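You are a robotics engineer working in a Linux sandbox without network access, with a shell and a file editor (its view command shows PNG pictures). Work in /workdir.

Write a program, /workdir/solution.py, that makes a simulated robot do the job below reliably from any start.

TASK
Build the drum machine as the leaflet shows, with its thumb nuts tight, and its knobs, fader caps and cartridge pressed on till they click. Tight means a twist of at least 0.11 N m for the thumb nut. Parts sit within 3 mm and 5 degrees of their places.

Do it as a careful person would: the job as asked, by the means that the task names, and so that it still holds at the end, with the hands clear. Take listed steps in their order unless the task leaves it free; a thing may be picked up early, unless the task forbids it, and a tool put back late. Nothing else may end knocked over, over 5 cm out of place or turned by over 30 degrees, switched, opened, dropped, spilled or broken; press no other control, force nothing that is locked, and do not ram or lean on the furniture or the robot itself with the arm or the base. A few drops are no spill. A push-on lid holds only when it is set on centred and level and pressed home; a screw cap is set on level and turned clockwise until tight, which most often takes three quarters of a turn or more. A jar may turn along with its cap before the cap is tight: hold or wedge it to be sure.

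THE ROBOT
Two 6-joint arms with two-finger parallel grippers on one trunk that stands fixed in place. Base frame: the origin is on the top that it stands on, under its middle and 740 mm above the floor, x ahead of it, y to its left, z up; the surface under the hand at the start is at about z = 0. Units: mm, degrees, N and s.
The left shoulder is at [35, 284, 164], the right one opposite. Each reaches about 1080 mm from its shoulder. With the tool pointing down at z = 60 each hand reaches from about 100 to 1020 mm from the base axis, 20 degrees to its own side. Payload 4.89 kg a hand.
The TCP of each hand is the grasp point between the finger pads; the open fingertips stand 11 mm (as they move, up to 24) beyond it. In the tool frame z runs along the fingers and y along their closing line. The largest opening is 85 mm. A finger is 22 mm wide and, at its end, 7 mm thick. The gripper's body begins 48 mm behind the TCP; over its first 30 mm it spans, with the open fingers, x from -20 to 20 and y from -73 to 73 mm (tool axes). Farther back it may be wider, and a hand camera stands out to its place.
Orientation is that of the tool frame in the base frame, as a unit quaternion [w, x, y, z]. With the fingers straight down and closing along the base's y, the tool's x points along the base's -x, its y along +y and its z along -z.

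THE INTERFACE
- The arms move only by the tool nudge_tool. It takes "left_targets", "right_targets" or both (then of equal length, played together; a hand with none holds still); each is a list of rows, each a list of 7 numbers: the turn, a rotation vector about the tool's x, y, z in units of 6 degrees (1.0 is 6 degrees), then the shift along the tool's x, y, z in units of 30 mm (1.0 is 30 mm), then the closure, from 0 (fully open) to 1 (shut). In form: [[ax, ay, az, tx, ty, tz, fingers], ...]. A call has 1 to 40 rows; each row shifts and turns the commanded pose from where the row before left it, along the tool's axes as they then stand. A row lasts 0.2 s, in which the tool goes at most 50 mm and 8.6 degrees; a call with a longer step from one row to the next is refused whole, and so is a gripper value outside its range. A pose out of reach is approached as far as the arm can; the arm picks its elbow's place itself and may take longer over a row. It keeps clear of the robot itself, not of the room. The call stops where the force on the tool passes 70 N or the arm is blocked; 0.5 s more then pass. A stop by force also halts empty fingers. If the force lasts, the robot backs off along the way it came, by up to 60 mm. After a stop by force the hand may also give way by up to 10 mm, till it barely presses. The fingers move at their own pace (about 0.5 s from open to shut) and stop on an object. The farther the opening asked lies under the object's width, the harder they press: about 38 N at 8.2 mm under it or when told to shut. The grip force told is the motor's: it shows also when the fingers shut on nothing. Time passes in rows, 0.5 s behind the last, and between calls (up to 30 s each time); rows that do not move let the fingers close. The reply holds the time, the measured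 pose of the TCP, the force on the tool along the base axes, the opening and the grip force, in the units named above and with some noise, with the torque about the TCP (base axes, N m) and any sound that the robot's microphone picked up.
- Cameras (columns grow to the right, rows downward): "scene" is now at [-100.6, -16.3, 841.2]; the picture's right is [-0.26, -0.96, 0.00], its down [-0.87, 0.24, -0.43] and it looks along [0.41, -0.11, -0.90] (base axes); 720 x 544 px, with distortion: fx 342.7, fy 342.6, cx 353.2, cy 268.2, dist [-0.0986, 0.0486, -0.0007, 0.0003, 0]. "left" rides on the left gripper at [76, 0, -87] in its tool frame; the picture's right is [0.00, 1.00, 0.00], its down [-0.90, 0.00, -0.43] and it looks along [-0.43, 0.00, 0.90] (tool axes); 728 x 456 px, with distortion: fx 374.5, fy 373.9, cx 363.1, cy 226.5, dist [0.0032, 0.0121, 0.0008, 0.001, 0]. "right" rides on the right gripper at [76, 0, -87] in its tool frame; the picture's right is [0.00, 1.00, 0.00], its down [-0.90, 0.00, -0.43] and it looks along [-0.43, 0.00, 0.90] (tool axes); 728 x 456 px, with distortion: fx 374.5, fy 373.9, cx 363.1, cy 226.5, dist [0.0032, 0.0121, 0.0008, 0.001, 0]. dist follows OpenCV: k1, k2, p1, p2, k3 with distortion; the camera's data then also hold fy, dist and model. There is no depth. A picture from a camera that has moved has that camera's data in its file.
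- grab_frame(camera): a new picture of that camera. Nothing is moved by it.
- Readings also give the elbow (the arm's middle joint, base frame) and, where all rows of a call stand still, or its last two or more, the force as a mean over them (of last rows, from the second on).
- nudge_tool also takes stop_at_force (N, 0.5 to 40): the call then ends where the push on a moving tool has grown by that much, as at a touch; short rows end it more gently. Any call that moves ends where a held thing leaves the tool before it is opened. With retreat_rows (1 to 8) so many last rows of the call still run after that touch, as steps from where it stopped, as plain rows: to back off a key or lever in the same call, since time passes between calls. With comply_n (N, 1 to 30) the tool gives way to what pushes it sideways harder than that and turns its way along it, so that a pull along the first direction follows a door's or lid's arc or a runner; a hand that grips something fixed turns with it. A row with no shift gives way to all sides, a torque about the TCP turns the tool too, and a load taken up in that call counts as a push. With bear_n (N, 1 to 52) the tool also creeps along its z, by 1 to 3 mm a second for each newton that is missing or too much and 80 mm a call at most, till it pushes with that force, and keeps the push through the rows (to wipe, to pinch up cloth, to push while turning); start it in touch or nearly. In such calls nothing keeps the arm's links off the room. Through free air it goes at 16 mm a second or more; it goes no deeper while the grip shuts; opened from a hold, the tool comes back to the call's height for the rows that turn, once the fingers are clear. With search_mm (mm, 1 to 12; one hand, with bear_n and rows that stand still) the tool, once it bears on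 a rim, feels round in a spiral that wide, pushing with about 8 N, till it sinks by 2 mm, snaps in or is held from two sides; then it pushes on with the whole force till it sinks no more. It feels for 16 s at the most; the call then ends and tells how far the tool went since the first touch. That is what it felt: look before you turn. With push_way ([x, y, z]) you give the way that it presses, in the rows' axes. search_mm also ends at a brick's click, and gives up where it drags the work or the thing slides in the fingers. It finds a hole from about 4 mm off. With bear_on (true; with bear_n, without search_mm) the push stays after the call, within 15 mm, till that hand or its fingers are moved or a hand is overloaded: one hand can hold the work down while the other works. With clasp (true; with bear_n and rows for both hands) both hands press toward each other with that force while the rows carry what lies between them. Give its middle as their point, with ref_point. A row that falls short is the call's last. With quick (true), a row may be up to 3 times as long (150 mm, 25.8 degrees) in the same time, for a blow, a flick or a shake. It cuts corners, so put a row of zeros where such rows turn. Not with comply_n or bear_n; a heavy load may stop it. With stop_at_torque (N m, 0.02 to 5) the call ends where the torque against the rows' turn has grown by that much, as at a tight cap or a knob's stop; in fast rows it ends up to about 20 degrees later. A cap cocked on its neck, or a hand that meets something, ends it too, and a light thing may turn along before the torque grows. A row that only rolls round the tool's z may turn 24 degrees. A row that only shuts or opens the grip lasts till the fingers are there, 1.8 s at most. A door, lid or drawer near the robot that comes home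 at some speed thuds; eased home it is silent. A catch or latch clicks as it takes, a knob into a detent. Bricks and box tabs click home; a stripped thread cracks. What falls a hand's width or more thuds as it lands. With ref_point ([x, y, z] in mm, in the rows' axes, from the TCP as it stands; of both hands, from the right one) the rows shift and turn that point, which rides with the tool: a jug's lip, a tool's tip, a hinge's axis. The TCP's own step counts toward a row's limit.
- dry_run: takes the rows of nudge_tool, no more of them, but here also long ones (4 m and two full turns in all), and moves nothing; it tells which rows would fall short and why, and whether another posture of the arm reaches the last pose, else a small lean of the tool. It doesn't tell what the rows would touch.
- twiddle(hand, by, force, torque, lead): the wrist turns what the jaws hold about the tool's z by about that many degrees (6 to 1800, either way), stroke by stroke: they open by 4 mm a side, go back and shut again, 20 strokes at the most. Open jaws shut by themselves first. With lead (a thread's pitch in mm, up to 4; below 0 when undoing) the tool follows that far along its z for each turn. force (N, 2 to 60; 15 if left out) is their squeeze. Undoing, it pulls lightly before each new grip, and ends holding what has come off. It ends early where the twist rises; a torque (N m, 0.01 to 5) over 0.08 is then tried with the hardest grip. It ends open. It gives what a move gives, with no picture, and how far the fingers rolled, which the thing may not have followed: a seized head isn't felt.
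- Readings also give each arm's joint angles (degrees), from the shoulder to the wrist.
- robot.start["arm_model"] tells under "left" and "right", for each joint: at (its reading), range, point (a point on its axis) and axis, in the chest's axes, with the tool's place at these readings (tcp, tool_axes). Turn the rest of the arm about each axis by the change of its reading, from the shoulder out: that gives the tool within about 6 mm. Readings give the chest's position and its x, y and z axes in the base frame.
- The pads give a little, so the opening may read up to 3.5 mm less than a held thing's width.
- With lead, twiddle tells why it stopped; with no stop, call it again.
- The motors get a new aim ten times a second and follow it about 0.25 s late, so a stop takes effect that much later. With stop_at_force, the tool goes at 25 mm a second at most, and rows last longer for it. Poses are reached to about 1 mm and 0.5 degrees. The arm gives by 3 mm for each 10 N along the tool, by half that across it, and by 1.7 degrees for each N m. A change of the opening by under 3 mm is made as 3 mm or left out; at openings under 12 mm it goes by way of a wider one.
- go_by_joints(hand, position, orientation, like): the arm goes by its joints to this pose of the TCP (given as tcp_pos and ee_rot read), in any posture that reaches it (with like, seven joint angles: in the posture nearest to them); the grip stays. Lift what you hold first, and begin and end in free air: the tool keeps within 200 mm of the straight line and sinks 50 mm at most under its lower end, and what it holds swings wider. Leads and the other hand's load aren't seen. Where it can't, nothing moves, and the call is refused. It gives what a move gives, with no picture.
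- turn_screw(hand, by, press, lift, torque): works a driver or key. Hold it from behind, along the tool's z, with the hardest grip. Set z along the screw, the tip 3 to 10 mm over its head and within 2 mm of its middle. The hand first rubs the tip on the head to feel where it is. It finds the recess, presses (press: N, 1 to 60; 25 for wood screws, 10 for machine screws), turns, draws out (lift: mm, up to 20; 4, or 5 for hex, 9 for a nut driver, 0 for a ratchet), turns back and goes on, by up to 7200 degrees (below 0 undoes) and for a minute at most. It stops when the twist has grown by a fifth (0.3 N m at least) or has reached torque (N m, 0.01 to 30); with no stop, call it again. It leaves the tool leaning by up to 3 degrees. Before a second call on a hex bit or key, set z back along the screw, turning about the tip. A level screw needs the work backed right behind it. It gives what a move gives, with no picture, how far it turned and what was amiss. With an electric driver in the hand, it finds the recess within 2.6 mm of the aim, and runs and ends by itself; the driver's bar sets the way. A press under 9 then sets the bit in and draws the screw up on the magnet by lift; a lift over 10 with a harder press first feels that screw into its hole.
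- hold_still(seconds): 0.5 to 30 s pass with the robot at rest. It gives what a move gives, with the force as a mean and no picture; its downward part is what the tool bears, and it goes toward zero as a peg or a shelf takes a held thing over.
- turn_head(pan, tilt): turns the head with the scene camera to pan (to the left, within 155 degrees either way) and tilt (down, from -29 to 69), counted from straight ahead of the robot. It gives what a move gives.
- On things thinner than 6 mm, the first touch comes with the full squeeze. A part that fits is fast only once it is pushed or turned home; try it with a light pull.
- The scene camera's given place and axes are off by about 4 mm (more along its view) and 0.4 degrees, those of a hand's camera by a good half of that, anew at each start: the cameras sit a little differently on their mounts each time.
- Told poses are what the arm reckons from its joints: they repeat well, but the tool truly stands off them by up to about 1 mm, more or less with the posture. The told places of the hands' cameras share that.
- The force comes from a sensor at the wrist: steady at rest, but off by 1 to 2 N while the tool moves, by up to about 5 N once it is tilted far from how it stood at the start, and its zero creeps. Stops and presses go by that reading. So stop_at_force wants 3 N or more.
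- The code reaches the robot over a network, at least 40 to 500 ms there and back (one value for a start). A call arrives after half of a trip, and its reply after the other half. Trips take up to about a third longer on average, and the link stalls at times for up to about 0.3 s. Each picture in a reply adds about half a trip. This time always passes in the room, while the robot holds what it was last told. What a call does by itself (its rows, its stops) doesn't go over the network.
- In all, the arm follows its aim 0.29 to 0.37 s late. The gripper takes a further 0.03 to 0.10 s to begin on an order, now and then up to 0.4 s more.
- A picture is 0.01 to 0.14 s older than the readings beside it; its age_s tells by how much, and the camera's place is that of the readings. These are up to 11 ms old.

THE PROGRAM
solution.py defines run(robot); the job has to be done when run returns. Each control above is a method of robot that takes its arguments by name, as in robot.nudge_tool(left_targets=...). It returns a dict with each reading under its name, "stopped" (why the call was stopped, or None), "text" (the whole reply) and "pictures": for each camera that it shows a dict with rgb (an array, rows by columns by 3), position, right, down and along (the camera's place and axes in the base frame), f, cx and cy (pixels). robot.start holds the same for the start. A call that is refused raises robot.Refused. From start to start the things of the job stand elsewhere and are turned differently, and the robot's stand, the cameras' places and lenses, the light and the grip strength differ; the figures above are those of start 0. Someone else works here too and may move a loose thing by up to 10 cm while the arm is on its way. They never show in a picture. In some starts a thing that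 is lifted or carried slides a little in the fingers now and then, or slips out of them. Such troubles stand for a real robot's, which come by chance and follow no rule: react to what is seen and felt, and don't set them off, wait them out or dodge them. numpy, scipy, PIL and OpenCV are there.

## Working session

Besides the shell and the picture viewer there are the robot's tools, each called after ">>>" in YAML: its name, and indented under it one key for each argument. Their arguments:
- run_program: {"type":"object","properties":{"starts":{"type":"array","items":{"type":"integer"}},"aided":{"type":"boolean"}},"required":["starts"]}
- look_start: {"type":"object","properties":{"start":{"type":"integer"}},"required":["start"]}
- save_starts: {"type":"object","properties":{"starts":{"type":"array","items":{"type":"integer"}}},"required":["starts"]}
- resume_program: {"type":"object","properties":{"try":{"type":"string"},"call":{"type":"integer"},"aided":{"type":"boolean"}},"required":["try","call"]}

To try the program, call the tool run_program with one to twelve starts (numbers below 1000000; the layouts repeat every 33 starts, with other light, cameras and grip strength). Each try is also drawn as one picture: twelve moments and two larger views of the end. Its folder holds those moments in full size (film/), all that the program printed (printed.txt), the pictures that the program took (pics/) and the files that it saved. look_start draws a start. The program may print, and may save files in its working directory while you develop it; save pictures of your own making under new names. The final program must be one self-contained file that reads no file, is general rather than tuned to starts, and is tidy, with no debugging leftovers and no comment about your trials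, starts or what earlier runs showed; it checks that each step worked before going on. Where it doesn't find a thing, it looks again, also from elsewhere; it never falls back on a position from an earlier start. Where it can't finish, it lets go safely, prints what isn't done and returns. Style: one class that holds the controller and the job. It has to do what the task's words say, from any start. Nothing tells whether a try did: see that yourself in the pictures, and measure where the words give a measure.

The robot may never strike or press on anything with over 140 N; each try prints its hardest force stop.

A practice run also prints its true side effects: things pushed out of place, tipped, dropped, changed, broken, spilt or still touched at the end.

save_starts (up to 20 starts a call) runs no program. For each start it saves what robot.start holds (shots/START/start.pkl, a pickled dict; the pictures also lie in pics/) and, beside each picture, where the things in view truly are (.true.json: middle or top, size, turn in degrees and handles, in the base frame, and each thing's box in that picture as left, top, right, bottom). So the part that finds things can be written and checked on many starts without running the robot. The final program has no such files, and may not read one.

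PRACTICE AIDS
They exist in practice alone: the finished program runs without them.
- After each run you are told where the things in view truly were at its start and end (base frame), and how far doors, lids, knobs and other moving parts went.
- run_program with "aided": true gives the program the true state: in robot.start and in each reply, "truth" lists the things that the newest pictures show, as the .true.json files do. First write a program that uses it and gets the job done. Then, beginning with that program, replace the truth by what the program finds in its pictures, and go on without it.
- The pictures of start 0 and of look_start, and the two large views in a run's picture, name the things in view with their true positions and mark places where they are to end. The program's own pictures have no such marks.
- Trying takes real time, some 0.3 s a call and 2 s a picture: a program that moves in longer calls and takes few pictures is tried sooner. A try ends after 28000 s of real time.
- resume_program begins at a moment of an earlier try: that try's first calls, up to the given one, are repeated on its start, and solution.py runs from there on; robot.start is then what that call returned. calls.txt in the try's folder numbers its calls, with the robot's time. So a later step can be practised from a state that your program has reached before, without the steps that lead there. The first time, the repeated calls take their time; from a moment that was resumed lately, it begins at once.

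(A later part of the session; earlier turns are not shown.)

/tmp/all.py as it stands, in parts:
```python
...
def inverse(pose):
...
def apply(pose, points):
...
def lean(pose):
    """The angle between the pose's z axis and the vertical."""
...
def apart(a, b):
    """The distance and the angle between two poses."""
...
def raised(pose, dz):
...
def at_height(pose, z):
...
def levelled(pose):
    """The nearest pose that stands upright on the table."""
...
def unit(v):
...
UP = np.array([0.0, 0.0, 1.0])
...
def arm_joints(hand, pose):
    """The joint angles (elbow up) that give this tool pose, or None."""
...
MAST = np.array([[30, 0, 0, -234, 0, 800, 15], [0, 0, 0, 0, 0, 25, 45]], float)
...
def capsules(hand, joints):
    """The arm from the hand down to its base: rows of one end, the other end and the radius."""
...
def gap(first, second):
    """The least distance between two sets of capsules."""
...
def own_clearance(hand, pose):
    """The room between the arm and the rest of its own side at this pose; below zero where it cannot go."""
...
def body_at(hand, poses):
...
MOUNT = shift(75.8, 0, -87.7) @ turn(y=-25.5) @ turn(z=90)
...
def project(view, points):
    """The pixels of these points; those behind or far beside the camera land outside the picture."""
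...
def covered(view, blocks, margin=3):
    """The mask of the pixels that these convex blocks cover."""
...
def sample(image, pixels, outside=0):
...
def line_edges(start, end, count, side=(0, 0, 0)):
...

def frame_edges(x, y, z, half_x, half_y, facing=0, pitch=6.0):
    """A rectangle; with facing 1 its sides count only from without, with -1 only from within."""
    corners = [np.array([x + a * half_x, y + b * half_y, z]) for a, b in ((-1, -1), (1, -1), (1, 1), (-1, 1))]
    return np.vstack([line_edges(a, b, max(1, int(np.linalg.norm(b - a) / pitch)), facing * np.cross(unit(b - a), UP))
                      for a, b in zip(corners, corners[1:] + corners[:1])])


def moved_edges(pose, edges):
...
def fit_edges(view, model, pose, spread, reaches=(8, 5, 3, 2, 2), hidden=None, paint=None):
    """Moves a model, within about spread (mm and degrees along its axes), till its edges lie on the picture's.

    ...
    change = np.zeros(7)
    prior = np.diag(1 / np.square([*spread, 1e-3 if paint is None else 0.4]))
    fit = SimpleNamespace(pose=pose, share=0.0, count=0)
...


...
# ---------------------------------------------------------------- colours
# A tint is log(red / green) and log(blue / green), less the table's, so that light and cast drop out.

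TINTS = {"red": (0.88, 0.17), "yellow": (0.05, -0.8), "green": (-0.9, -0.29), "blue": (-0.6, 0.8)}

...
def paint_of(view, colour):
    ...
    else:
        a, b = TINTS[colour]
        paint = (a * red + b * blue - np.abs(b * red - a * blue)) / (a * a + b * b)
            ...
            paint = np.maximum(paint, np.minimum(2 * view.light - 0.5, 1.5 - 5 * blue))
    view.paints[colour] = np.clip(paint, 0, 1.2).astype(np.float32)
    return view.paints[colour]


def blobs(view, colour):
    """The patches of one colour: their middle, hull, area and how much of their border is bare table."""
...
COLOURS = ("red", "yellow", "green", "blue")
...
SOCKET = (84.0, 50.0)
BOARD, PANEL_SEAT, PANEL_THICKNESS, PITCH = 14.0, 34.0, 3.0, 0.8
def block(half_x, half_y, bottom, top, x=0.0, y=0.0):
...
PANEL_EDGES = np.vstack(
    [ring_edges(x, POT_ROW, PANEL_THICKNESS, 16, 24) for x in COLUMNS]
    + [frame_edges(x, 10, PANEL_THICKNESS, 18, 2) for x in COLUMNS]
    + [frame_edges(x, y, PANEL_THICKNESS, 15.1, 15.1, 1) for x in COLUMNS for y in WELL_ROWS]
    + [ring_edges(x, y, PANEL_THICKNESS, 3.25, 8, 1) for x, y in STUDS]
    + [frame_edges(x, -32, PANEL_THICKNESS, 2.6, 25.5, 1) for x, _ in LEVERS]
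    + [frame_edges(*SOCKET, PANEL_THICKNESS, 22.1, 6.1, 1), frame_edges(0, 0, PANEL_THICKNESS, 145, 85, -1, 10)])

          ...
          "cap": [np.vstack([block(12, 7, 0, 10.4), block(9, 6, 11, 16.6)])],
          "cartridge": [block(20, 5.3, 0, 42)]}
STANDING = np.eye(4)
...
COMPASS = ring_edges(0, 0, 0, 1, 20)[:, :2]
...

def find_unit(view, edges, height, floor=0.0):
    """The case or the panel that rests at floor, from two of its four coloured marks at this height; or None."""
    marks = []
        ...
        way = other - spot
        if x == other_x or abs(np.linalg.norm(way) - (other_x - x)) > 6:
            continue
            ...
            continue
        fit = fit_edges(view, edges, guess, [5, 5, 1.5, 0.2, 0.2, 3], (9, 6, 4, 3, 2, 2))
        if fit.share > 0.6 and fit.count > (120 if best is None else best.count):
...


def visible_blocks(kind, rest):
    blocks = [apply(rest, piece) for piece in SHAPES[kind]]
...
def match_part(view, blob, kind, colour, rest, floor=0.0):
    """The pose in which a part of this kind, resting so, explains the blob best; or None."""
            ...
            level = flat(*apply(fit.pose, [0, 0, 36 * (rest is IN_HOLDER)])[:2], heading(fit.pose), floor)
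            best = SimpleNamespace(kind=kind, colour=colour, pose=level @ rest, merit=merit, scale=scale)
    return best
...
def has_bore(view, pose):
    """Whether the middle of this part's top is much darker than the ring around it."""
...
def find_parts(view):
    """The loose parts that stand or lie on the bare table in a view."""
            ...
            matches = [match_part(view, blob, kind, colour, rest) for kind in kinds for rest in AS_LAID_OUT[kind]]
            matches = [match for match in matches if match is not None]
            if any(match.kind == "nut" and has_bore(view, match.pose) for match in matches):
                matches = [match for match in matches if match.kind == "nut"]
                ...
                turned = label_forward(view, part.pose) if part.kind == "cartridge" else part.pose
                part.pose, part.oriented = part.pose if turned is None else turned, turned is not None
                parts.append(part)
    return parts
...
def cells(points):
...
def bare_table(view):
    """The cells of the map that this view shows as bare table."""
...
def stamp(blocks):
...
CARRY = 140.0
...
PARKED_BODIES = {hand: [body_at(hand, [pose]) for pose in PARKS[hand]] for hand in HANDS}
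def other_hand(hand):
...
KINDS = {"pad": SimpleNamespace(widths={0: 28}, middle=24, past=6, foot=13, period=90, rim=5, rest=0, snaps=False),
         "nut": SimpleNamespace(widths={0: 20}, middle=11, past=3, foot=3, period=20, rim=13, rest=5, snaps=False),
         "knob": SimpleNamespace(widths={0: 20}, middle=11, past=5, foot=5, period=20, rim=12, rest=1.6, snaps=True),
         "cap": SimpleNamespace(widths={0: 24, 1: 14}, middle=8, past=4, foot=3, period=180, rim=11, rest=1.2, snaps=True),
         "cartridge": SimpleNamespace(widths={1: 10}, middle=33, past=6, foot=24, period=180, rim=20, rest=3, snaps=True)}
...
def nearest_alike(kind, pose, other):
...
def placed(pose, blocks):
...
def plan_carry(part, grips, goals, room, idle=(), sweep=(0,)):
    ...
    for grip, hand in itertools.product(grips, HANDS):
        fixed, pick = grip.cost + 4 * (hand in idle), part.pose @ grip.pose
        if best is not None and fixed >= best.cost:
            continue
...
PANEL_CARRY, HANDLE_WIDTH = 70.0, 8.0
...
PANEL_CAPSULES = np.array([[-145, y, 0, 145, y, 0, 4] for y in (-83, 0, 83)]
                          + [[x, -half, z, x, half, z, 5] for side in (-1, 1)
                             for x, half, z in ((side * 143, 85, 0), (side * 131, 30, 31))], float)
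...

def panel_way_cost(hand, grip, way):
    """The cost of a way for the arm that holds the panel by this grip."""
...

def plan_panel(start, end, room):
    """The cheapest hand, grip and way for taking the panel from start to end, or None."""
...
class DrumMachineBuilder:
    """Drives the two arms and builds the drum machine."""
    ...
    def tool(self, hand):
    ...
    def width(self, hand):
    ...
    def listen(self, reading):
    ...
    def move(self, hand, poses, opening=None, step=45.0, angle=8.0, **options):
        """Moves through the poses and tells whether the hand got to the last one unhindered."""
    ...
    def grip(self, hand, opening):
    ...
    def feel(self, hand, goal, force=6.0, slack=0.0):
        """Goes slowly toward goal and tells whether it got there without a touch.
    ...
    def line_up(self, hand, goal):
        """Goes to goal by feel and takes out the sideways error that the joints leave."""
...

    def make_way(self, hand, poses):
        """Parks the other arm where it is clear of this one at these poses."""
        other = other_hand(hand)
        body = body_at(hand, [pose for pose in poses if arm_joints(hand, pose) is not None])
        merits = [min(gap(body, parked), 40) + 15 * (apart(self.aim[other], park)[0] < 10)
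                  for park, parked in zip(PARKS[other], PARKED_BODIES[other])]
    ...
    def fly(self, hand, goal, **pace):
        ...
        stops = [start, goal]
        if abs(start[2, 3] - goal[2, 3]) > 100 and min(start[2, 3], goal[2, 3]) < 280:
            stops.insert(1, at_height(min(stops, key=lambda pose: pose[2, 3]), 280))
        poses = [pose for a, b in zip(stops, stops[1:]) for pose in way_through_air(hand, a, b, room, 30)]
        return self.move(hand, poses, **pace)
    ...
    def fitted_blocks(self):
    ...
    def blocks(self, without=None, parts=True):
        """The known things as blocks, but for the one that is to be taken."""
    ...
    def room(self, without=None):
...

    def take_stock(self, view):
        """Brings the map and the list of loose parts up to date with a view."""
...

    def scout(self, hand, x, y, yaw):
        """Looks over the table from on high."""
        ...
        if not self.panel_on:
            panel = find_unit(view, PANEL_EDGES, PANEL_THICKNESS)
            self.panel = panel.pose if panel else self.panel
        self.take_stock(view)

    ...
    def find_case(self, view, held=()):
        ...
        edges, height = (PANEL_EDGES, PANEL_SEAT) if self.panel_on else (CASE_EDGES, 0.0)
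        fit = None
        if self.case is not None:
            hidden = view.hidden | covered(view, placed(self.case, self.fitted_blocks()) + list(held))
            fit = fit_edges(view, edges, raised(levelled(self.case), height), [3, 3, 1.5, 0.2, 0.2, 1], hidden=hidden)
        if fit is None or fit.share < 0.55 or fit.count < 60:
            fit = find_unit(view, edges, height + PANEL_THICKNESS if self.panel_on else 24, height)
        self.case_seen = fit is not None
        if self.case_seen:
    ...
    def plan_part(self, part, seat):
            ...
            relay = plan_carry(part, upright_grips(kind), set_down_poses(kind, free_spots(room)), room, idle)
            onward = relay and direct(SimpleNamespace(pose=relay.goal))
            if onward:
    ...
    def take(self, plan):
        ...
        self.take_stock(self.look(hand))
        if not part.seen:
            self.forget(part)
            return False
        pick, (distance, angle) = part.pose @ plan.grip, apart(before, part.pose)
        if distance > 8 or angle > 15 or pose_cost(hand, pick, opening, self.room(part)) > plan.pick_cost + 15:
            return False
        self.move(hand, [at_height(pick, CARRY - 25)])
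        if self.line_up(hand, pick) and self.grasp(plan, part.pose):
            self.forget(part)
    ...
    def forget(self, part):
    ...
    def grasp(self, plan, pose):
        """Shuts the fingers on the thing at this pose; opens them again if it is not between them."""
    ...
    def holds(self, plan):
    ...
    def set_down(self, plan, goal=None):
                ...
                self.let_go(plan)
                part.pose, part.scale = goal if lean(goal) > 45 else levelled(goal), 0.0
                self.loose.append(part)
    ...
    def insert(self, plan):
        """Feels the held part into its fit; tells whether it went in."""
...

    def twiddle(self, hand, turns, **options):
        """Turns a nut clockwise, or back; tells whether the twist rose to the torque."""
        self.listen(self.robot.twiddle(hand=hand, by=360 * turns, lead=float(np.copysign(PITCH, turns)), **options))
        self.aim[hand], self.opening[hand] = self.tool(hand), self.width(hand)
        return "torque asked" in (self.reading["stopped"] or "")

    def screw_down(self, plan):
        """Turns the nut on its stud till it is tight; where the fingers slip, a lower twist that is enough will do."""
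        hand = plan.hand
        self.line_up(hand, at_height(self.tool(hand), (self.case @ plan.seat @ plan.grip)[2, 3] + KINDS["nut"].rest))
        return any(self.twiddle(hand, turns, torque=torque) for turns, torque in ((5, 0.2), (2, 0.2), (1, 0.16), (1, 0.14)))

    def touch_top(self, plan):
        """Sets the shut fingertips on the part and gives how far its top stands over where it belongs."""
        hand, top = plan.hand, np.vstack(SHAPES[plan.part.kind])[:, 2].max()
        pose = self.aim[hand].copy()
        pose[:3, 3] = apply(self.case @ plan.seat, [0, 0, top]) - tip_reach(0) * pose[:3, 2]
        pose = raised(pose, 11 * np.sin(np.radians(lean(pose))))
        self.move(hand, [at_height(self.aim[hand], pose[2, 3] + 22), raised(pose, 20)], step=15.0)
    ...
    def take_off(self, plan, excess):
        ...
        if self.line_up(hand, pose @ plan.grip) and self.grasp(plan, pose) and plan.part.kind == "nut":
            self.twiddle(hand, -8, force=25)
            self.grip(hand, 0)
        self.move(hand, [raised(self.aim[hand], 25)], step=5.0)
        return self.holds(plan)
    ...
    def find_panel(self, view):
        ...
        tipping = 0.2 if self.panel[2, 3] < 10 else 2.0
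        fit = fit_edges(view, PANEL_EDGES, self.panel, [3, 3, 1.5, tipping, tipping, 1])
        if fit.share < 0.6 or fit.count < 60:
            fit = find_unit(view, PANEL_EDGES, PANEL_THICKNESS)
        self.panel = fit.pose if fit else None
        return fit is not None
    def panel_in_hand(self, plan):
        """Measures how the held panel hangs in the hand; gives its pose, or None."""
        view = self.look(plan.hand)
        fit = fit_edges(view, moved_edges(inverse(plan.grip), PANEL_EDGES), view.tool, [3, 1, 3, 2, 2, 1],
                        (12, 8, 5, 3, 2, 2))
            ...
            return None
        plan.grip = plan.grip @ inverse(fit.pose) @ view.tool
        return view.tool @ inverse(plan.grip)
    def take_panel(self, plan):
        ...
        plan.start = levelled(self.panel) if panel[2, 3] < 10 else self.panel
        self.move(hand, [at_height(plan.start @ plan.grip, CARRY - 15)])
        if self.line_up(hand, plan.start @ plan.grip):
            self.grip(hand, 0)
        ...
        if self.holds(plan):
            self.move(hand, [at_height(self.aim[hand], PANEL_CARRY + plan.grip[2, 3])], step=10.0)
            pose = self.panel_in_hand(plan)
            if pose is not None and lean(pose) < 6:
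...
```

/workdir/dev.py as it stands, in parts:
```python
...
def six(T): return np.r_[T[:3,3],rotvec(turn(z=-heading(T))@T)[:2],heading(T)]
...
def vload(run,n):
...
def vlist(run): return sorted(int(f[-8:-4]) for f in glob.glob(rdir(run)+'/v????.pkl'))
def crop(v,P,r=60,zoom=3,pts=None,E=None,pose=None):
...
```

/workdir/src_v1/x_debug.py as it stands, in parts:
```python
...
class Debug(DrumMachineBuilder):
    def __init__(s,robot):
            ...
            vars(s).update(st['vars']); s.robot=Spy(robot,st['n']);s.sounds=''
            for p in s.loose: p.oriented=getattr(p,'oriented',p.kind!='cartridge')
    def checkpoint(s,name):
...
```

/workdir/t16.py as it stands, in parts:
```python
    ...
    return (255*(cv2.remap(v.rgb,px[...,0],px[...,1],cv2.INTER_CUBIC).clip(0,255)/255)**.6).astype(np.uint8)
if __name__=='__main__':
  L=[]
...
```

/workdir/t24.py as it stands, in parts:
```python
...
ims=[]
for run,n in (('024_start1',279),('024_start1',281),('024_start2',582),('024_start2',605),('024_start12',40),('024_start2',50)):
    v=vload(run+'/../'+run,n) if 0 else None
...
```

View /workdir/view/a.png

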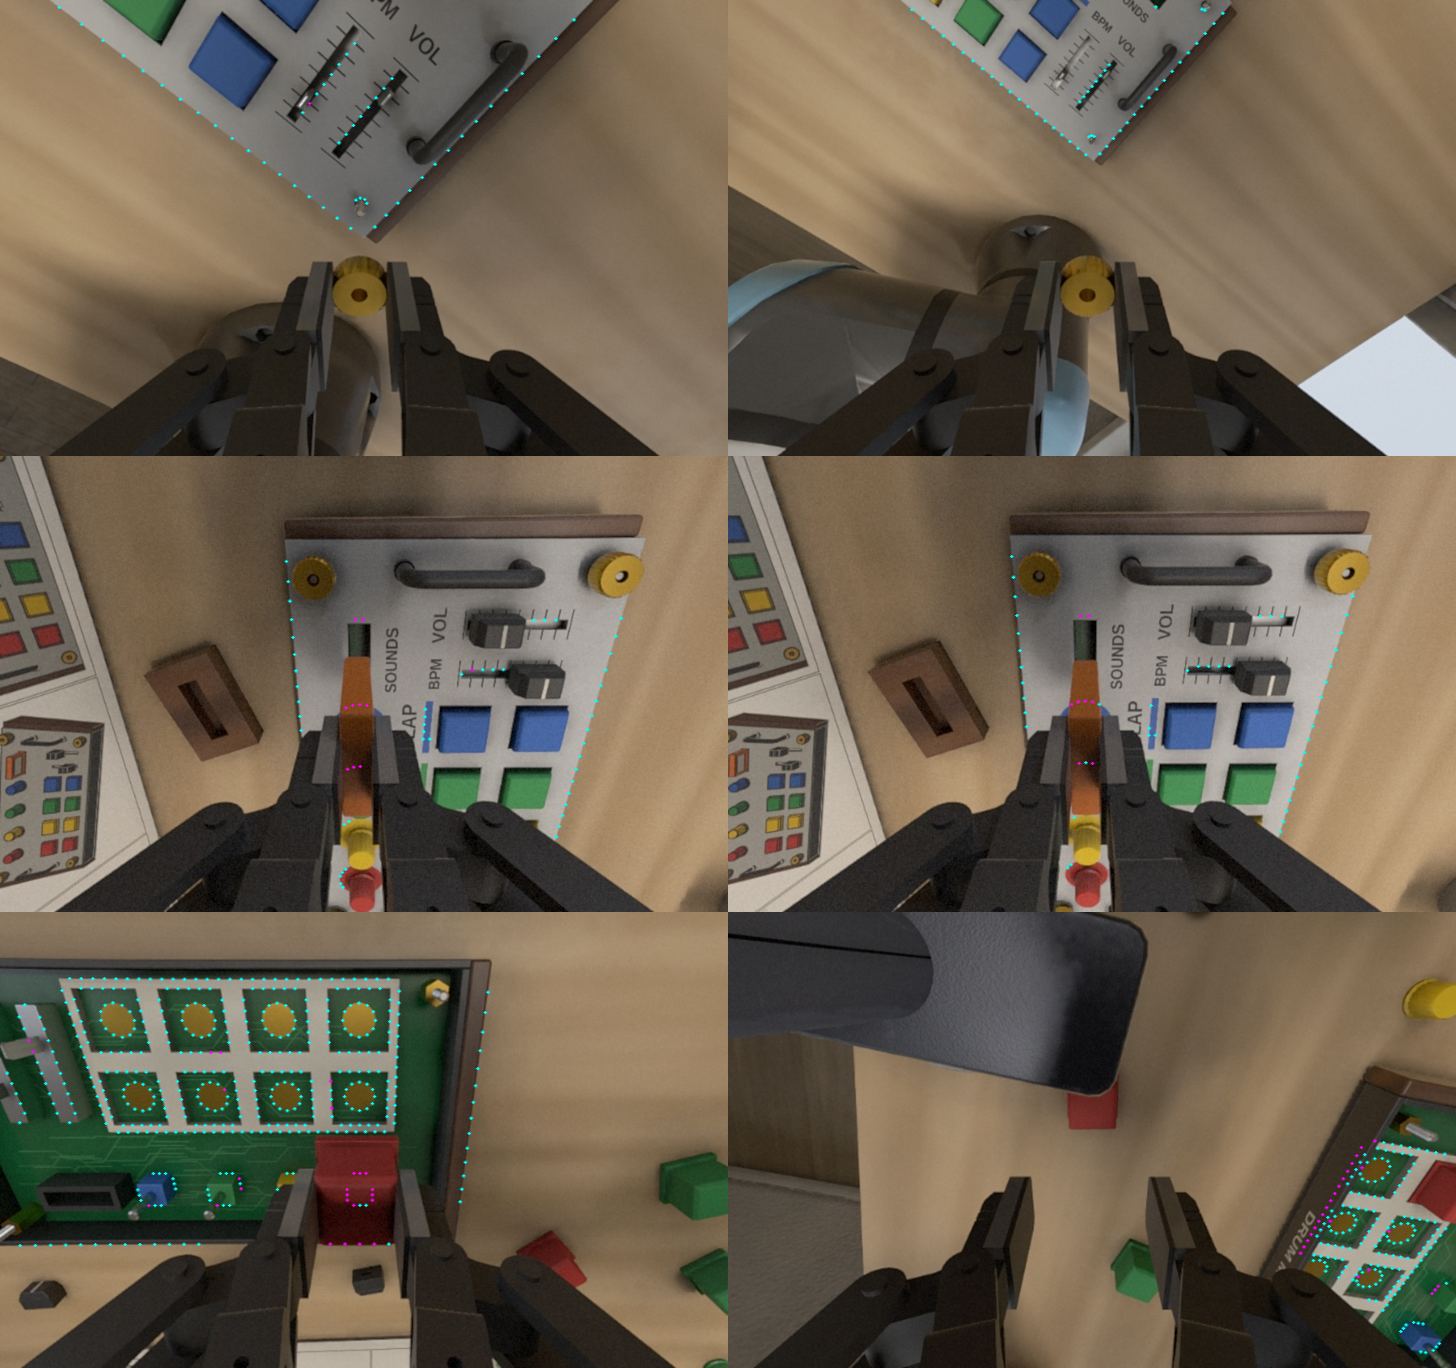

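```bash
cd /workdir && cat > t25.py <<'E'
from dev import *
ims=[]
for run,ns,P in (('024_start2',[382],(484,18,9)),('024_start1',vlist('024_start1'),(327,21,8))):
    last=None
    for n in ns:
        v=vload(run,n);px=project(v,P)
        if not(15<px[0]<713 and 15<px[1]<440) or v.hidden[int(px[1]),int(px[0])]: continue
        f=[(p.kind,round(p.merit,2)) for p in find_parts(v) if np.hypot(*(p.pose[:2,3]-P[:2]))<20]
        inl=[p.kind for p in v.loose if np.hypot(*(p.pose[:2,3]-P[:2]))<20]
        print(n,f,inl,end=' | ')
        if len(f)==0 or f[0][0]!='nut': ims.append(cv2.putText(crop(v,P,35,3).copy(),str(n),(3,15),0,.5,(255,255,255)))
save(ims[:28],7)
E
python3 t25.py
```

```text
382 [] ['knob'] | 5 [('nut', np.float64(0.86))] [] | 10 [('nut', np.float64(0.92))] ['nut'] | 13 [('nut', np.float64(0.81))] ['nut'] | 15 [('nut', np.float64(0.73))] ['nut'] | 21 [('nut', np.float64(0.83))] ['nut'] | 25 [('nut', np.float64(0.84))] ['nut'] | 34 [('nut', np.float64(0.72))] ['nut'] | 57 [('nut', np.float64(0.85))] ['nut'] | 86 [] ['nut'] | 111 [('nut', np.float64(0.88))] ['nut'] | 148 [] ['nut'] | 212 [('nut', np.float64(0.95))] ['nut'] | 250 [('nut', np.float64(0.89))] ['nut'] | 270 [] ['nut'] | 292 [('knob', np.float64(0.96))] ['nut'] | 359 [('nut', np.float64(0.83))] ['knob'] | 362 [] ['knob'] | 365 [('nut', np.float64(0.93))] ['knob'] | 371 [('nut', np.float64(0.88))] ['knob'] | 
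```

View /workdir/view/a.png

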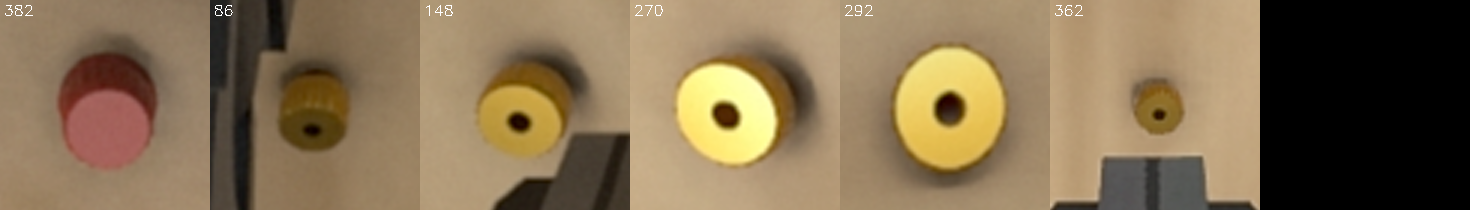

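```bash
cd /workdir && cat > ev.py <<'E'
# score find_parts on aided views: python3 ev.py run1 run2 ...
from dev import *
from multiprocessing import Pool
import collections
def kindof(t):
    n=t['name']
    for k in ('pad','knob','nut','cap','cartridge'):
        if n.endswith(k) or (' '+k+' ') in n+' ' and 'holder' not in n: return k
def one(a):
    run,n=a;v=vload(run,n);out=[]
    if not v.truth: return out
    b=DrumMachineBuilder.__new__(DrumMachineBuilder);b.case,b.panel,b.fitted,b.loose=v.case,v.panel,v.fitted,[]
    if hasattr(b,'parts_in'): F=b.parts_in(v)
    else: F=[p for p in find_parts(v) if p.merit>=.45]
    T=[t for t in v.truth if kindof(t)]
    for t in T:
        k=kindof(t);c=np.array(t['centre'],float)
        if c[2]>27: continue
        px=project(v,c);r=v.lens[0,0]/np.linalg.norm(c-v.pose[:3,3])*{'pad':27,'cartridge':30}.get(k,17)+4
        ring=px+r*COMPASS
        if sample(v.hidden,ring,1).max()>0: continue
        m=[p for p in F if np.linalg.norm(apply(p.pose,[0,0,8])[:2]-c[:2])<14];tg=v.plan is not None and not v.held and np.linalg.norm(v.tool[:2,3]-c[:2])<70 and v.tool[2,3]<150 and v.plan.part.kind==k and np.linalg.norm(v.plan.part.pose[:2,3]-c[:2])<20
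        out.append((run,n,k,c,'miss' if not m else 'ok' if m[0].kind==k else 'wrong',tg,np.linalg.norm(apply(m[0].pose,[0,0,8])[:2]-c[:2]) if m else 0))
    for p in F:
        if len(v.truth)<16 and not any(np.linalg.norm(apply(p.pose,[0,0,8])[:2]-t['centre'][:2])<14 for t in T): out.append((run,n,p.kind,apply(p.pose,[0,0,8]),'false',False,0))
    return out
if __name__=='__main__':
    runs=[r.split('/')[-1] for a in sys.argv[2:] for r in sorted(glob.glob(f'runs/{a}*'))]
    R=sum(Pool(2).map(one,[(r,n) for r in runs for n in vlist(r)]),[]);pickle.dump(R,open('ev.pkl','wb'))
    for k in KINDS: print(k,dict(collections.Counter(r[4] for r in R if r[2]==k)),'target',dict(collections.Counter(r[4] for r in R if r[2]==k and r[5])),np.percentile([r[6] for r in R if r[2]==k and r[5]] or [0],[50,90,100]))
    bad=[r for r in R if r[4] in sys.argv[1].split(',')];bad=[r for r in bad if r[5]]+[r for r in bad if not r[5]][::max(1,len(bad)//40)]
    save([cv2.putText(crop(vload(r[0],r[1]),r[3],36,2).copy(),f'{r[0][9:]}:{r[1]} {r[4][0]}{r[2][:3]}{"*"*int(r[5])}',(2,12),0,.42,(255,255,255)) for r in bad[:50]],10)
E
time python3 ev.py miss,wrong,false 024; python3 - <<'E'
from dev import *
v=vload('024_start2',382);print([(t['name'],t['centre']) for t in v.truth])
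E
```

```text
pad {'miss': 5, 'ok': 162} target {'ok': 36, 'miss': 1} [0.92 2.75 3.51]
nut {'ok': 174, 'miss': 5, 'wrong': 1} target {'ok': 10} [0.55 1.76 2.11]
knob {'ok': 96, 'miss': 1} target {'miss': 1, 'ok': 2} [0.25 0.43 0.47]
cap {} target {} [0. 0. 0.]
cartridge {} target {} [0. 0. 0.]
[('drum machine case', [323.0, -157.0, 25.0]), ('red pad', [266.0, -66.0, 29.0]), ('red pad', [310.0, -65.0, 29.0]), ('yellow pad', [267.0, -110.0, 29.0]), ('yellow pad', [310.0, -109.0, 29.0]), ('green pad', [312.0, -153.0, 29.0]), ('green pad', [268.0, -153.0, 29.0]), ('blue pad', [269.0, -198.0, 29.0]), ('blue pad', [313.0, -197.0, 29.0]), ('top panel', [323.0, -157.0, 52.0]), ('thumb nut', [250.0, -28.0, 44.0]), ('thumb nut', [396.0, -285.0, 44.0]), ('thumb nut', [256.0, -288.0, 44.0]), ('thumb nut', [390.0, -25.0, 44.0]), ('red knob', [484.0, 18.0, 9.0]), ('yellow knob', [245.0, 35.0, 9.0])]
real	0m16.795s
user	0m29.222s
sys	0m1.644s
```

View /workdir/view/a.png

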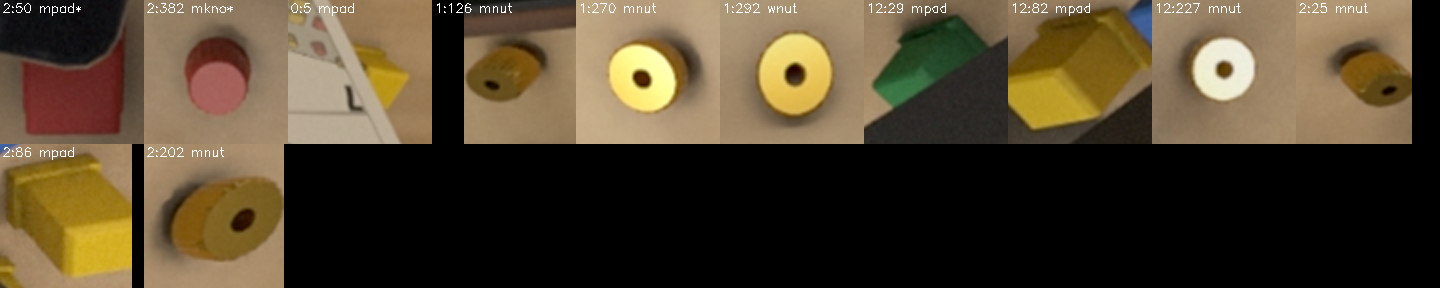

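```bash
cd /workdir && cat > t26.py <<'E'
from dev import *
for run,n,k,c,res,tg,e in pickle.load(open('ev.pkl','rb')):
    if res=='ok': continue
    v=vload(run,n);px=project(v,c);print(run[9:],n,k,end=': ')
    for col in COLOURS:
        for b in blobs(v,col):
            if np.linalg.norm(b.middle-px)<25:
                m=match_part(v,b,k,col,STANDING);print(col,int(b.area),'bare %.2f cut %.2f'%(b.bare,b.cut),m and round(m.merit,2),m and k=='nut' and has_bore(v,m.pose),end=' ')
    print()
E
python3 t26.py
```

```text
0 5 pad: yellow 432 bare 0.62 cut 0.00 None None 
1 126 nut: yellow 714 bare 0.87 cut 0.12 0.75 True 
1 270 nut: yellow 66 bare 0.00 cut 0.00 None None yellow 139 bare 0.41 cut 0.00 None None yellow 242 bare 0.33 cut 0.00 None None 
1 292 nut: yellow 1165 bare 0.99 cut 0.00 None None 
12 29 pad: green 1287 bare 0.50 cut 0.00 None None 
12 82 pad: yellow 3183 bare 0.44 cut 0.14 0.65 False 
12 227 nut: yellow 389 bare 0.48 cut 0.00 0.44 True 
2 25 nut: yellow 687 bare 0.66 cut 0.19 0.8 True 
2 50 pad: red 1965 bare 0.72 cut 0.00 None None 
2 86 pad: yellow 2978 bare 0.78 cut 0.22 0.83 False 
2 202 nut: yellow 1713 bare 0.63 cut 0.14 0.58 True 
2 382 knob: red 512 bare 0.63 cut 0.00 None None 
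```

```bash
cd /workdir && cat > sub.py <<'E'
def sub(f,a,b):
    f='/workdir/src/'+[x for x in __import__('os').listdir('/workdir/src') if x.startswith(f+'_')][0]
    s=open(f).read();assert s.count(a)==1,(f,s.count(a),a);open(f,'w').write(s.replace(a,b))
def between(f,a,b,new):
    f='/workdir/src/'+[x for x in __import__('os').listdir('/workdir/src') if x.startswith(f+'_')][0]
    s=open(f).read();assert s.count(a)==1,(f,s.count(a),a);i=s.index(a);j=s.index(b,i+1) if b else len(s);open(f,'w').write(s[:i]+new+s[j:])
E
python3 - <<'E'
from sub import *
sub('c','''TINTS = {"red": (0.88, 0.17), "yellow": (0.05, -0.8), "green": (-0.9, -0.29), "blue": (-0.6, 0.8)}''',
'''TINTS = {"red": [(0.88, 0.17), (0.5, 0.3)], "yellow": [(0.05, -0.8)], "green": [(-0.9, -0.29), (-0.65, -0.02)],
         "blue": [(-0.6, 0.8)]}''')
sub('c','''# A tint is log(red / green) and log(blue / green), less the table's, so that light and cast drop out.
''','''# A tint is log(red / green) and log(blue / green), less the table's, so that light and cast drop out.
# A second tint is that of the same plastic with a sheen on it.
''')
between('c','''        a, b = TINTS[colour]''','''    view.paints[colour] = np.clip''','''        paint = np.max([(a * red + b * blue - np.abs(b * red - a * blue)) / (a * a + b * b) for a, b in TINTS[colour]], 0)
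        if colour == "yellow":
            glare = np.maximum(2 * view.light - 0.5, (view.rgb[..., :2].min(2) - 205) / 40)
            paint = np.maximum(paint, np.minimum(glare, 2.0 - 4 * blue))
''')
sub('c','1e-3 if paint is None else 0.4]','1e-3 if paint is None else 0.8]')
sub('c','''def frame_edges(x, y, z, half_x, half_y, facing=0, pitch=6.0):
    """A rectangle; with facing 1 its sides count only from without, with -1 only from within."""''','''def frame_edges(x, y, z, half_x, half_y, facing=0, pitch=6.0, leeway=0.0):
    """A rectangle; with facing 1 its sides count only from without, with -1 only from within, but for some leeway."""''')
sub('c','''    return np.vstack([line_edges(a, b, max(1, int(np.linalg.norm(b - a) / pitch)), facing * np.cross(unit(b - a), UP))
''','''    return np.vstack([line_edges(a, b, max(1, int(np.linalg.norm(b - a) / pitch)),
                                 facing * np.cross(unit(b - a), UP) + leeway * UP)
''')
sub('d','''    + [frame_edges(*SOCKET, PANEL_THICKNESS, 22.1, 6.1, 1), frame_edges(0, 0, PANEL_THICKNESS, 145, 85, -1, 10)])''',
'''    + [frame_edges(*SOCKET, PANEL_THICKNESS, 22.1, 6.1, 1), frame_edges(0, 0, PANEL_THICKNESS, 145, 85, -1, 7, 0.35)])''')
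sub('d','''def find_unit(view, edges, height, floor=0.0):
    """The case or the panel that rests at floor, from two of its four coloured marks at this height; or None."""''',
'''def find_unit(view, edges, height, floor=0.0, tipping=0.2):
    """The case or the panel that rests at floor, from two of its four coloured marks at this height; or None."""''')
sub('d','''        if x == other_x or abs(np.linalg.norm(way) - (other_x - x)) > 6:''','''        if x == other_x or abs(np.linalg.norm(way) - (other_x - x)) > 6 + tipping:''')
sub('d','''        fit = fit_edges(view, edges, guess, [5, 5, 1.5, 0.2, 0.2, 3], (9, 6, 4, 3, 2, 2))''','''        fit = fit_edges(view, edges, guess, [5, 5, 1 + 2.5 * tipping, tipping, tipping, 3], (9, 6, 6, 4, 3, 2, 2))''')
sub('d','''            matches = [match for match in matches if match is not None]
            if any(match.kind == "nut" and has_bore(view, match.pose) for match in matches):''','''            matches = [match for match in matches if match is not None]
            if colour == "yellow" and any(match.kind != "pad" and has_bore(view, match.pose) for match in matches):''')
sub('d','''                part.pose, part.oriented = part.pose if turned is None else turned, turned is not None
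''','''                part.pose, part.oriented = part.pose if turned is None else turned, turned is not None
''')
sub('d','''merit=merit, scale=scale)''','''merit=merit, scale=scale,
                                   pixel=blob.middle)''')
between('f','''    def take_stock''','''    def scout''','''    def parts_in(self, view):
        """The parts that a view shows on the table, clear of the machine and of the other kit."""
        unit_blocks = self.blocks(parts=False)
        behind = covered(view, unit_blocks, 0)
        return [part for part in find_parts(view) if part.merit > 0.45 and sample(behind, [part.pixel]).item() < 0.5
                and sample(stamp(unit_blocks) + self.clutter, cells(part.pose[None, :3, 3]), 1).item() == 0]

    def take_stock(self, view):
        """Brings the map and the list of loose parts up to date with a view."""
        bare = bare_table(view)
        self.bare |= bare
        for part in self.loose:
            part.seen = False
        for found in self.parts_in(view):
            near = [part for part in self.loose if part.colour == found.colour and not part.seen
                    and apart(part.pose, found.pose)[0] < 20]
            if not near:
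                found.blind = []
                self.loose.append(found)
            part = near[0] if near else found
            if found.oriented and not part.oriented:
                part.pose, part.oriented = nearest_alike(part.kind, part.pose, found.pose), True
            if found.scale > 0.8 * part.scale or apart(part.pose, found.pose)[0] > 5 or found.kind != part.kind:
                vars(part).update(vars(found), oriented=part.oriented,
                                  pose=nearest_alike(found.kind, found.pose, part.pose))
            part.seen = True
        self.loose = [part for part in self.loose if part.seen or sample(
            bare, cells(apply(part.pose, block(3, 3, 5, 9)))).mean() < 0.8]

''')
sub('x','''for p in s.loose: p.oriented''','''for p in s.loose: p.oriented''') if 0 else 0
sub('f','''        if abs(start[2, 3] - goal[2, 3]) > 100 and min(start[2, 3], goal[2, 3]) < 280:
            stops.insert(1, at_height(min(stops, key=lambda pose: pose[2, 3]), 280))
''','''        if abs(start[2, 3] - goal[2, 3]) > 100:
            low = min(stops, key=lambda pose: pose[2, 3])
            stops[1:1] = [at_height(low, z) for z in (280, 240, 200)
                          if z > low[2, 3] and own_clearance(hand, at_height(low, z)) > 0][:1]
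''')
sub('f','''    def make_way(self, hand, poses):
        """Parks the other arm where it is clear of this one at these poses."""
        other = other_hand(hand)
        body = body_at(hand, [pose for pose in poses if arm_joints(hand, pose) is not None])
''','''    def make_way(self, hand, poses, loads=()):
        """Parks the other arm where it is clear of this one at these poses, and of what it carries."""
        other = other_hand(hand)
        body = np.vstack([body_at(hand, [pose for pose in poses if arm_joints(hand, pose) is not None]), *loads])
''')
sub('f','''            panel = find_unit(view, PANEL_EDGES, PANEL_THICKNESS)
            self.panel = panel.pose if panel else self.panel
''','''            panel = find_loose_panel(view)
            self.panel = panel.pose if panel else self.panel
''')
sub('d','''def visible_blocks''','''def find_loose_panel(view):
    """The panel, lying on the table or else askew on something; or None."""
    fits = (find_unit(view, PANEL_EDGES, floor + PANEL_THICKNESS, floor, tipping)
            for floor, tipping in ((0, 0.2), (48, 3.0), (24, 5.0)))
    return next((fit for fit in fits if fit is not None), None)


def visible_blocks''')
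sub('g','''            fit = find_unit(view, PANEL_EDGES, PANEL_THICKNESS)
''','''            fit = find_loose_panel(view)
''')
between('f','''        fit = None
        if self.case is not None:''','''        self.case_seen = fit is not None''','''        fit = None
        if self.case is not None:
            hidden = view.hidden | covered(view, placed(self.case, self.fitted_blocks()) + list(held))
            fit = refind(view, edges, raised(levelled(self.case), height), [3, 3, 1.5, 0.2, 0.2, 1], hidden)
        fit = fit or find_unit(view, edges, height + PANEL_THICKNESS if self.panel_on else 24, height)
''')
sub('d','''def find_loose_panel''','''def refind(view, edges, pose, spread, hidden=None):
    """The fit of the case or the panel close to where it is expected, or None."""
    best = max((fit_edges(view, edges, pose, spread, reaches, hidden)
                for reaches in ((5, 3, 2, 2), (8, 5, 3, 2, 2), (14, 10, 7, 5, 3, 2, 2))), key=lambda fit: fit.count)
    return best if best.count >= 35 and best.share > (0.55 if best.count > 70 else 0.7) else None


def find_loose_panel''')
between('g','''        fit = fit_edges(view, PANEL_EDGES, self.panel''','''        self.panel = fit.pose if fit else None''','''        fit = refind(view, PANEL_EDGES, self.panel, [3, 3, 1.5, tipping, tipping, 1]) or find_loose_panel(view)
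''')
between('g','''        fit = fit_edges(view, moved_edges(inverse(plan.grip)''','''        plan.grip = plan.grip @ inverse(fit.pose)''','''        fit = refind(view, moved_edges(inverse(plan.grip), PANEL_EDGES), view.tool, [3, 1, 3, 2, 2, 1])
        if not self.holds(plan) or fit is None:
            return None
''')
# panel against the other arm
between('e','''def panel_way_cost''','''def plan_panel''','''def panel_body(pose):
    return np.hstack([apply(pose, PANEL_CAPSULES[:, :6].reshape(-1, 3)).reshape(-1, 6), PANEL_CAPSULES[:, 6:]])


def panel_way_cost(hand, grip, way):
    """The cost of a way for the arm that holds the panel by this grip."""
    least, roll, bodies = np.inf, None, []
    for pose in way:
        own = own_clearance(hand, pose @ grip)
        if own < 2:
            return np.inf
        joints = arm_joints(hand, pose @ grip)
        if roll is not None and abs(joints[5] - roll) > 90:
            return np.inf
        arm, plate, roll = capsules(hand, joints), panel_body(pose), joints[5]
        least = min(least, own + 10, gap(plate, np.vstack([arm[7:], MAST])))
        bodies += [arm, plate]
    least = min(least, max(gap(np.vstack(bodies), parked) for parked in PARKED_BODIES[other_hand(hand)]))
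    return 2 * max(0.0, 30 - least) if least > 5 else np.inf


''')
sub('g','''        self.move(hand, [at_height(plan.start @ plan.grip, CARRY - 15)])
''','''        self.make_way(hand, [pose @ plan.grip for pose in plan.way], map(panel_body, plan.way))
        self.move(hand, [at_height(plan.start @ plan.grip, CARRY - 15)])
''')
sub('g','''            self.move(hand, [at_height(self.aim[hand], PANEL_CARRY + plan.grip[2, 3])], step=10.0)
            pose = self.panel_in_hand(plan)''','''            self.move(hand, [raised(self.aim[hand], 12), plan.way[0] @ plan.grip], step=10.0, angle=2.0)
            pose = self.panel_in_hand(plan)''')
# nuts
between('g','''    def twiddle''','''    def touch_top''','''    def twiddle(self, hand, turns, **options):
        """Turns a nut clockwise, or back, for as many strokes as one call takes; gives by how many turns."""
        self.listen(self.robot.twiddle(hand=hand, by=360 * turns, lead=float(np.copysign(PITCH, turns)), **options))
        self.aim[hand], self.opening[hand] = self.tool(hand), self.width(hand)
        return abs(float(self.reading.get("fingers rolled", 0))) / 360

    def screw_down(self, plan):
        """Turns the nut on its stud till it is tight; where the fingers slip, a lower twist that is enough will do."""
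        hand, turns = plan.hand, 0.0
        self.line_up(hand, at_height(self.tool(hand), (self.case @ plan.seat @ plan.grip)[2, 3] + KINDS["nut"].rest))
        for limit, torque in ((7.2, 0.2), (8.0, 0.16), (8.8, 0.14)):
            while turns < limit - 0.1:
                turns += max(0.3, self.twiddle(hand, min(5.0, limit - turns), torque=torque))
                if "torque asked" in (self.reading["stopped"] or ""):
                    return True
        return False

''')
sub('g','''            self.twiddle(hand, -8, force=25)
            self.grip(hand, 0)
''','''            turns = max(excess, 0) / PITCH
            while turns < 7.5 and self.width(hand) > 0:
                turns += max(0.3, self.twiddle(hand, max(-5.0, turns - 7.6), force=25))
            self.grip(hand, 0)
'''.replace(' and self.width(hand) > 0',''))
# blind spots, no lining up at the pick
sub('g','''        if not part.seen:
            self.forget(part)
            return False
''','''        if not part.seen:
            part.blind.append(apply(self.aim[hand], MOUNT[:3, 3]))
            if len(part.blind) > 3:
                self.forget(part)
            return False
''')
sub('g','''        if self.line_up(hand, pick) and self.grasp(plan, part.pose):''','''        if self.feel(hand, pick) and self.grasp(plan, part.pose):''')
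sub('g','''SimpleNamespace(pose=relay.goal)''','''SimpleNamespace(pose=relay.goal, blind=[])''')
sub('g','''                part.pose, part.scale = goal if lean(goal) > 45 else levelled(goal), 0.0''','''                part.pose, part.scale, part.blind = goal if lean(goal) > 45 else levelled(goal), 0.0, []''')
sub('e','''        fixed, pick = grip.cost + 4 * (hand in idle), part.pose @ grip.pose
''','''        pick = part.pose @ grip.pose
        eye = apply(at_height(pick, CARRY), MOUNT[:3, 3])
        fixed = grip.cost + 4 * (hand in idle) + sum(max(0.0, 70 - np.linalg.norm(eye - spot)) for spot in part.blind)
''')
E
./build.sh dev - && python3 ev.py miss,wrong,false 024 && cat > t27.py <<'E'
from dev import *
b=bot('024_start0','09');t=time.time();p=plan_panel(b.panel,raised(b.case,34),b.room(b.panel));print(p.hand,p.cost,six(p.way[7]),time.time()-t)
for n in [n for n in vlist('024_start0') if n>221]:
    v=vload('024_start0',n);t=time.time();f=find_loose_panel(v);print(n,f and (six(f.pose),round(f.share,2),f.count),'%.1f'%(time.time()-t),[(t['centre'],t['tilt']) for t in v.truth if 'panel' in t['name']])
E
python3 t27.py; grep -h ' held #' runs/024_start*/log.txt | awk '{print $3,$4,$5,$6,$7,$8,$9,$10,$11,$12,$13,$14,$15,$16,$17,$18,$19,$20}' | cut -c1-90 | sort | awk 'NR%3==0'
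```

```text
cartridge [ 0.5 -0.3 -2.9] [ 0.1 0.8 -0. ] 0.62 33 []     
cartridge [-0.2 -0.1 -0. ] [ 0. -0.1 -0. ] 0.31 16 []     
cartridge [-0.9 -0.4 -0.9] [ 0.1 -0.6 -0.1] 0.58 29 []       
cartridge [-1.4 -0.3 -0.2] [ 0.1 -1.2 -0. ] 0.62 31 []      
cartridge [-1.5 -0.4 -0.1] [ 0.1 -1.2 -0.1] 0.62 31 []       
knob [-1.1 0.2 1.9] [-0. -0.9 -0. ] 0.96 46 [(array([-0.2, -0.1, -0.2]), 0)]    
nut [ 0.6 -0.1 -0.1] [0. 0.1 0. ] 0.94 47 [(array([0.3, 0.1, 0.6]), 0)]   
nut [-0. -0.1 0.7] [ 0. -0.1 -0. ] 0.86 43 [(array([-0. , -0.3, 0.1]), 0)]  
nut [-0.2 0. 1.1] [-0. -0.1 -0. ] 0.92 46 [(array([ 1.4, -0.1, 0.3]), 1)]   
nut [0.7 0.2 1.2] [-0. 0.2 0. ] 0.94 47 [(array([-0.8, -0.4, -0.1]), 0)]    
pad [ 0.2 -0.4 -1.8] [ 0.1 0.8 -0.1] 0.82 59 [(array([-0. , 1.1, -0.1]), 0)]  
pad [ 0.3 -0.2 -0.5] [ 0.1 0.3 -0. ] 0.86 62 [(array([ 0.1, -0. , -0.1]), 0)]
pad [ 0.6 -0. -1.6] [ 0. 0.9 -0. ] 0.85 62 [(array([0.2, 0.4, 0.3]), 0)]  
pad [ 0.8 -0. -1.8] [ 0. 1.1 -0. ] 0.55 35 [(array([-0.6, 0.9, -0.6]), 0)]  
pad [ 1.2 -0. 1.8] [-0. 0.8 0. ] 0.47 37 [(array([-0.8, -0.6, -3.6]), 1)]   
pad [-0.1 -0. 0.9] [ 0. -0.3 0. ] 0.68 49 [(array([-1.2, -0.6, 0. ]), 0)]  
pad [-0.2 -0.1 0.7] [ 0. -0.1 0. ] 0.86 62 [(array([ 0.8, -0.5, -0. ]), 0)] 
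pad [-0.2 0.2 -0. ] [-0.1 0. 0. ] 0.85 62 [(array([ 0.1, -0.6, -0.7]), 1)]  
pad [-0.4 -0.1 0.1] [ 0. -0.1 0. ] 0.87 62 [(array([-0.5, -0.1, -0.2]), 0)]   
pad [-0.5 -0.3 0.9] [ 0.1 -0.4 -0. ] 0.79 58 [(array([-0.2, 0.2, -0.5]), 0)]   
pad [-0.5 0.1 1.5] [-0. -0.5 -0. ] 0.79 58 [(array([ 1.1, 0.2, -0.6]), 0)]   
pad [-0.6 -0. 1.2] [-0. -0.7 0. ] 0.61 44 [(array([-0.7, 1.8, -0.1]), 0)]    multiprocessing.pool.RemoteTraceback: 
"""
Traceback (most recent call last):
  File "/workdir/ev.py", line 13, in one
    if hasattr(b,'parts_in'): F=b.parts_in(v)
                                ~~~~~~~~~~^^^
  File "/tmp/all.py", line 1112, in parts_in
    and sample(stamp(unit_blocks) + self.clutter, cells(part.pose[None, :3, 3]), 1).item() == 0]
                                    ^^^^^^^^^^^^
AttributeError: 'DrumMachineBuilder' object has no attribute 'clutter'
"""

The above exception was the direct cause of the following exception:

Traceback (most recent call last):
  File "/workdir/ev.py", line 29, in <module>
    R=sum(Pool(2).map(one,[(r,n) for r in runs for n in vlist(r)]),[]);pickle.dump(R,open('ev.pkl','wb'))
          ~~~~~~~~~~~^^^^^^^^^^^^^^^^^^^^^^^^^^^^^^^^^^^^^^^^^^^^^
AttributeError: 'DrumMachineBuilder' object has no attribute 'clutter'
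python3.13: can't open file '/workdir/t27.py': [Errno 2] No such file or directory
```

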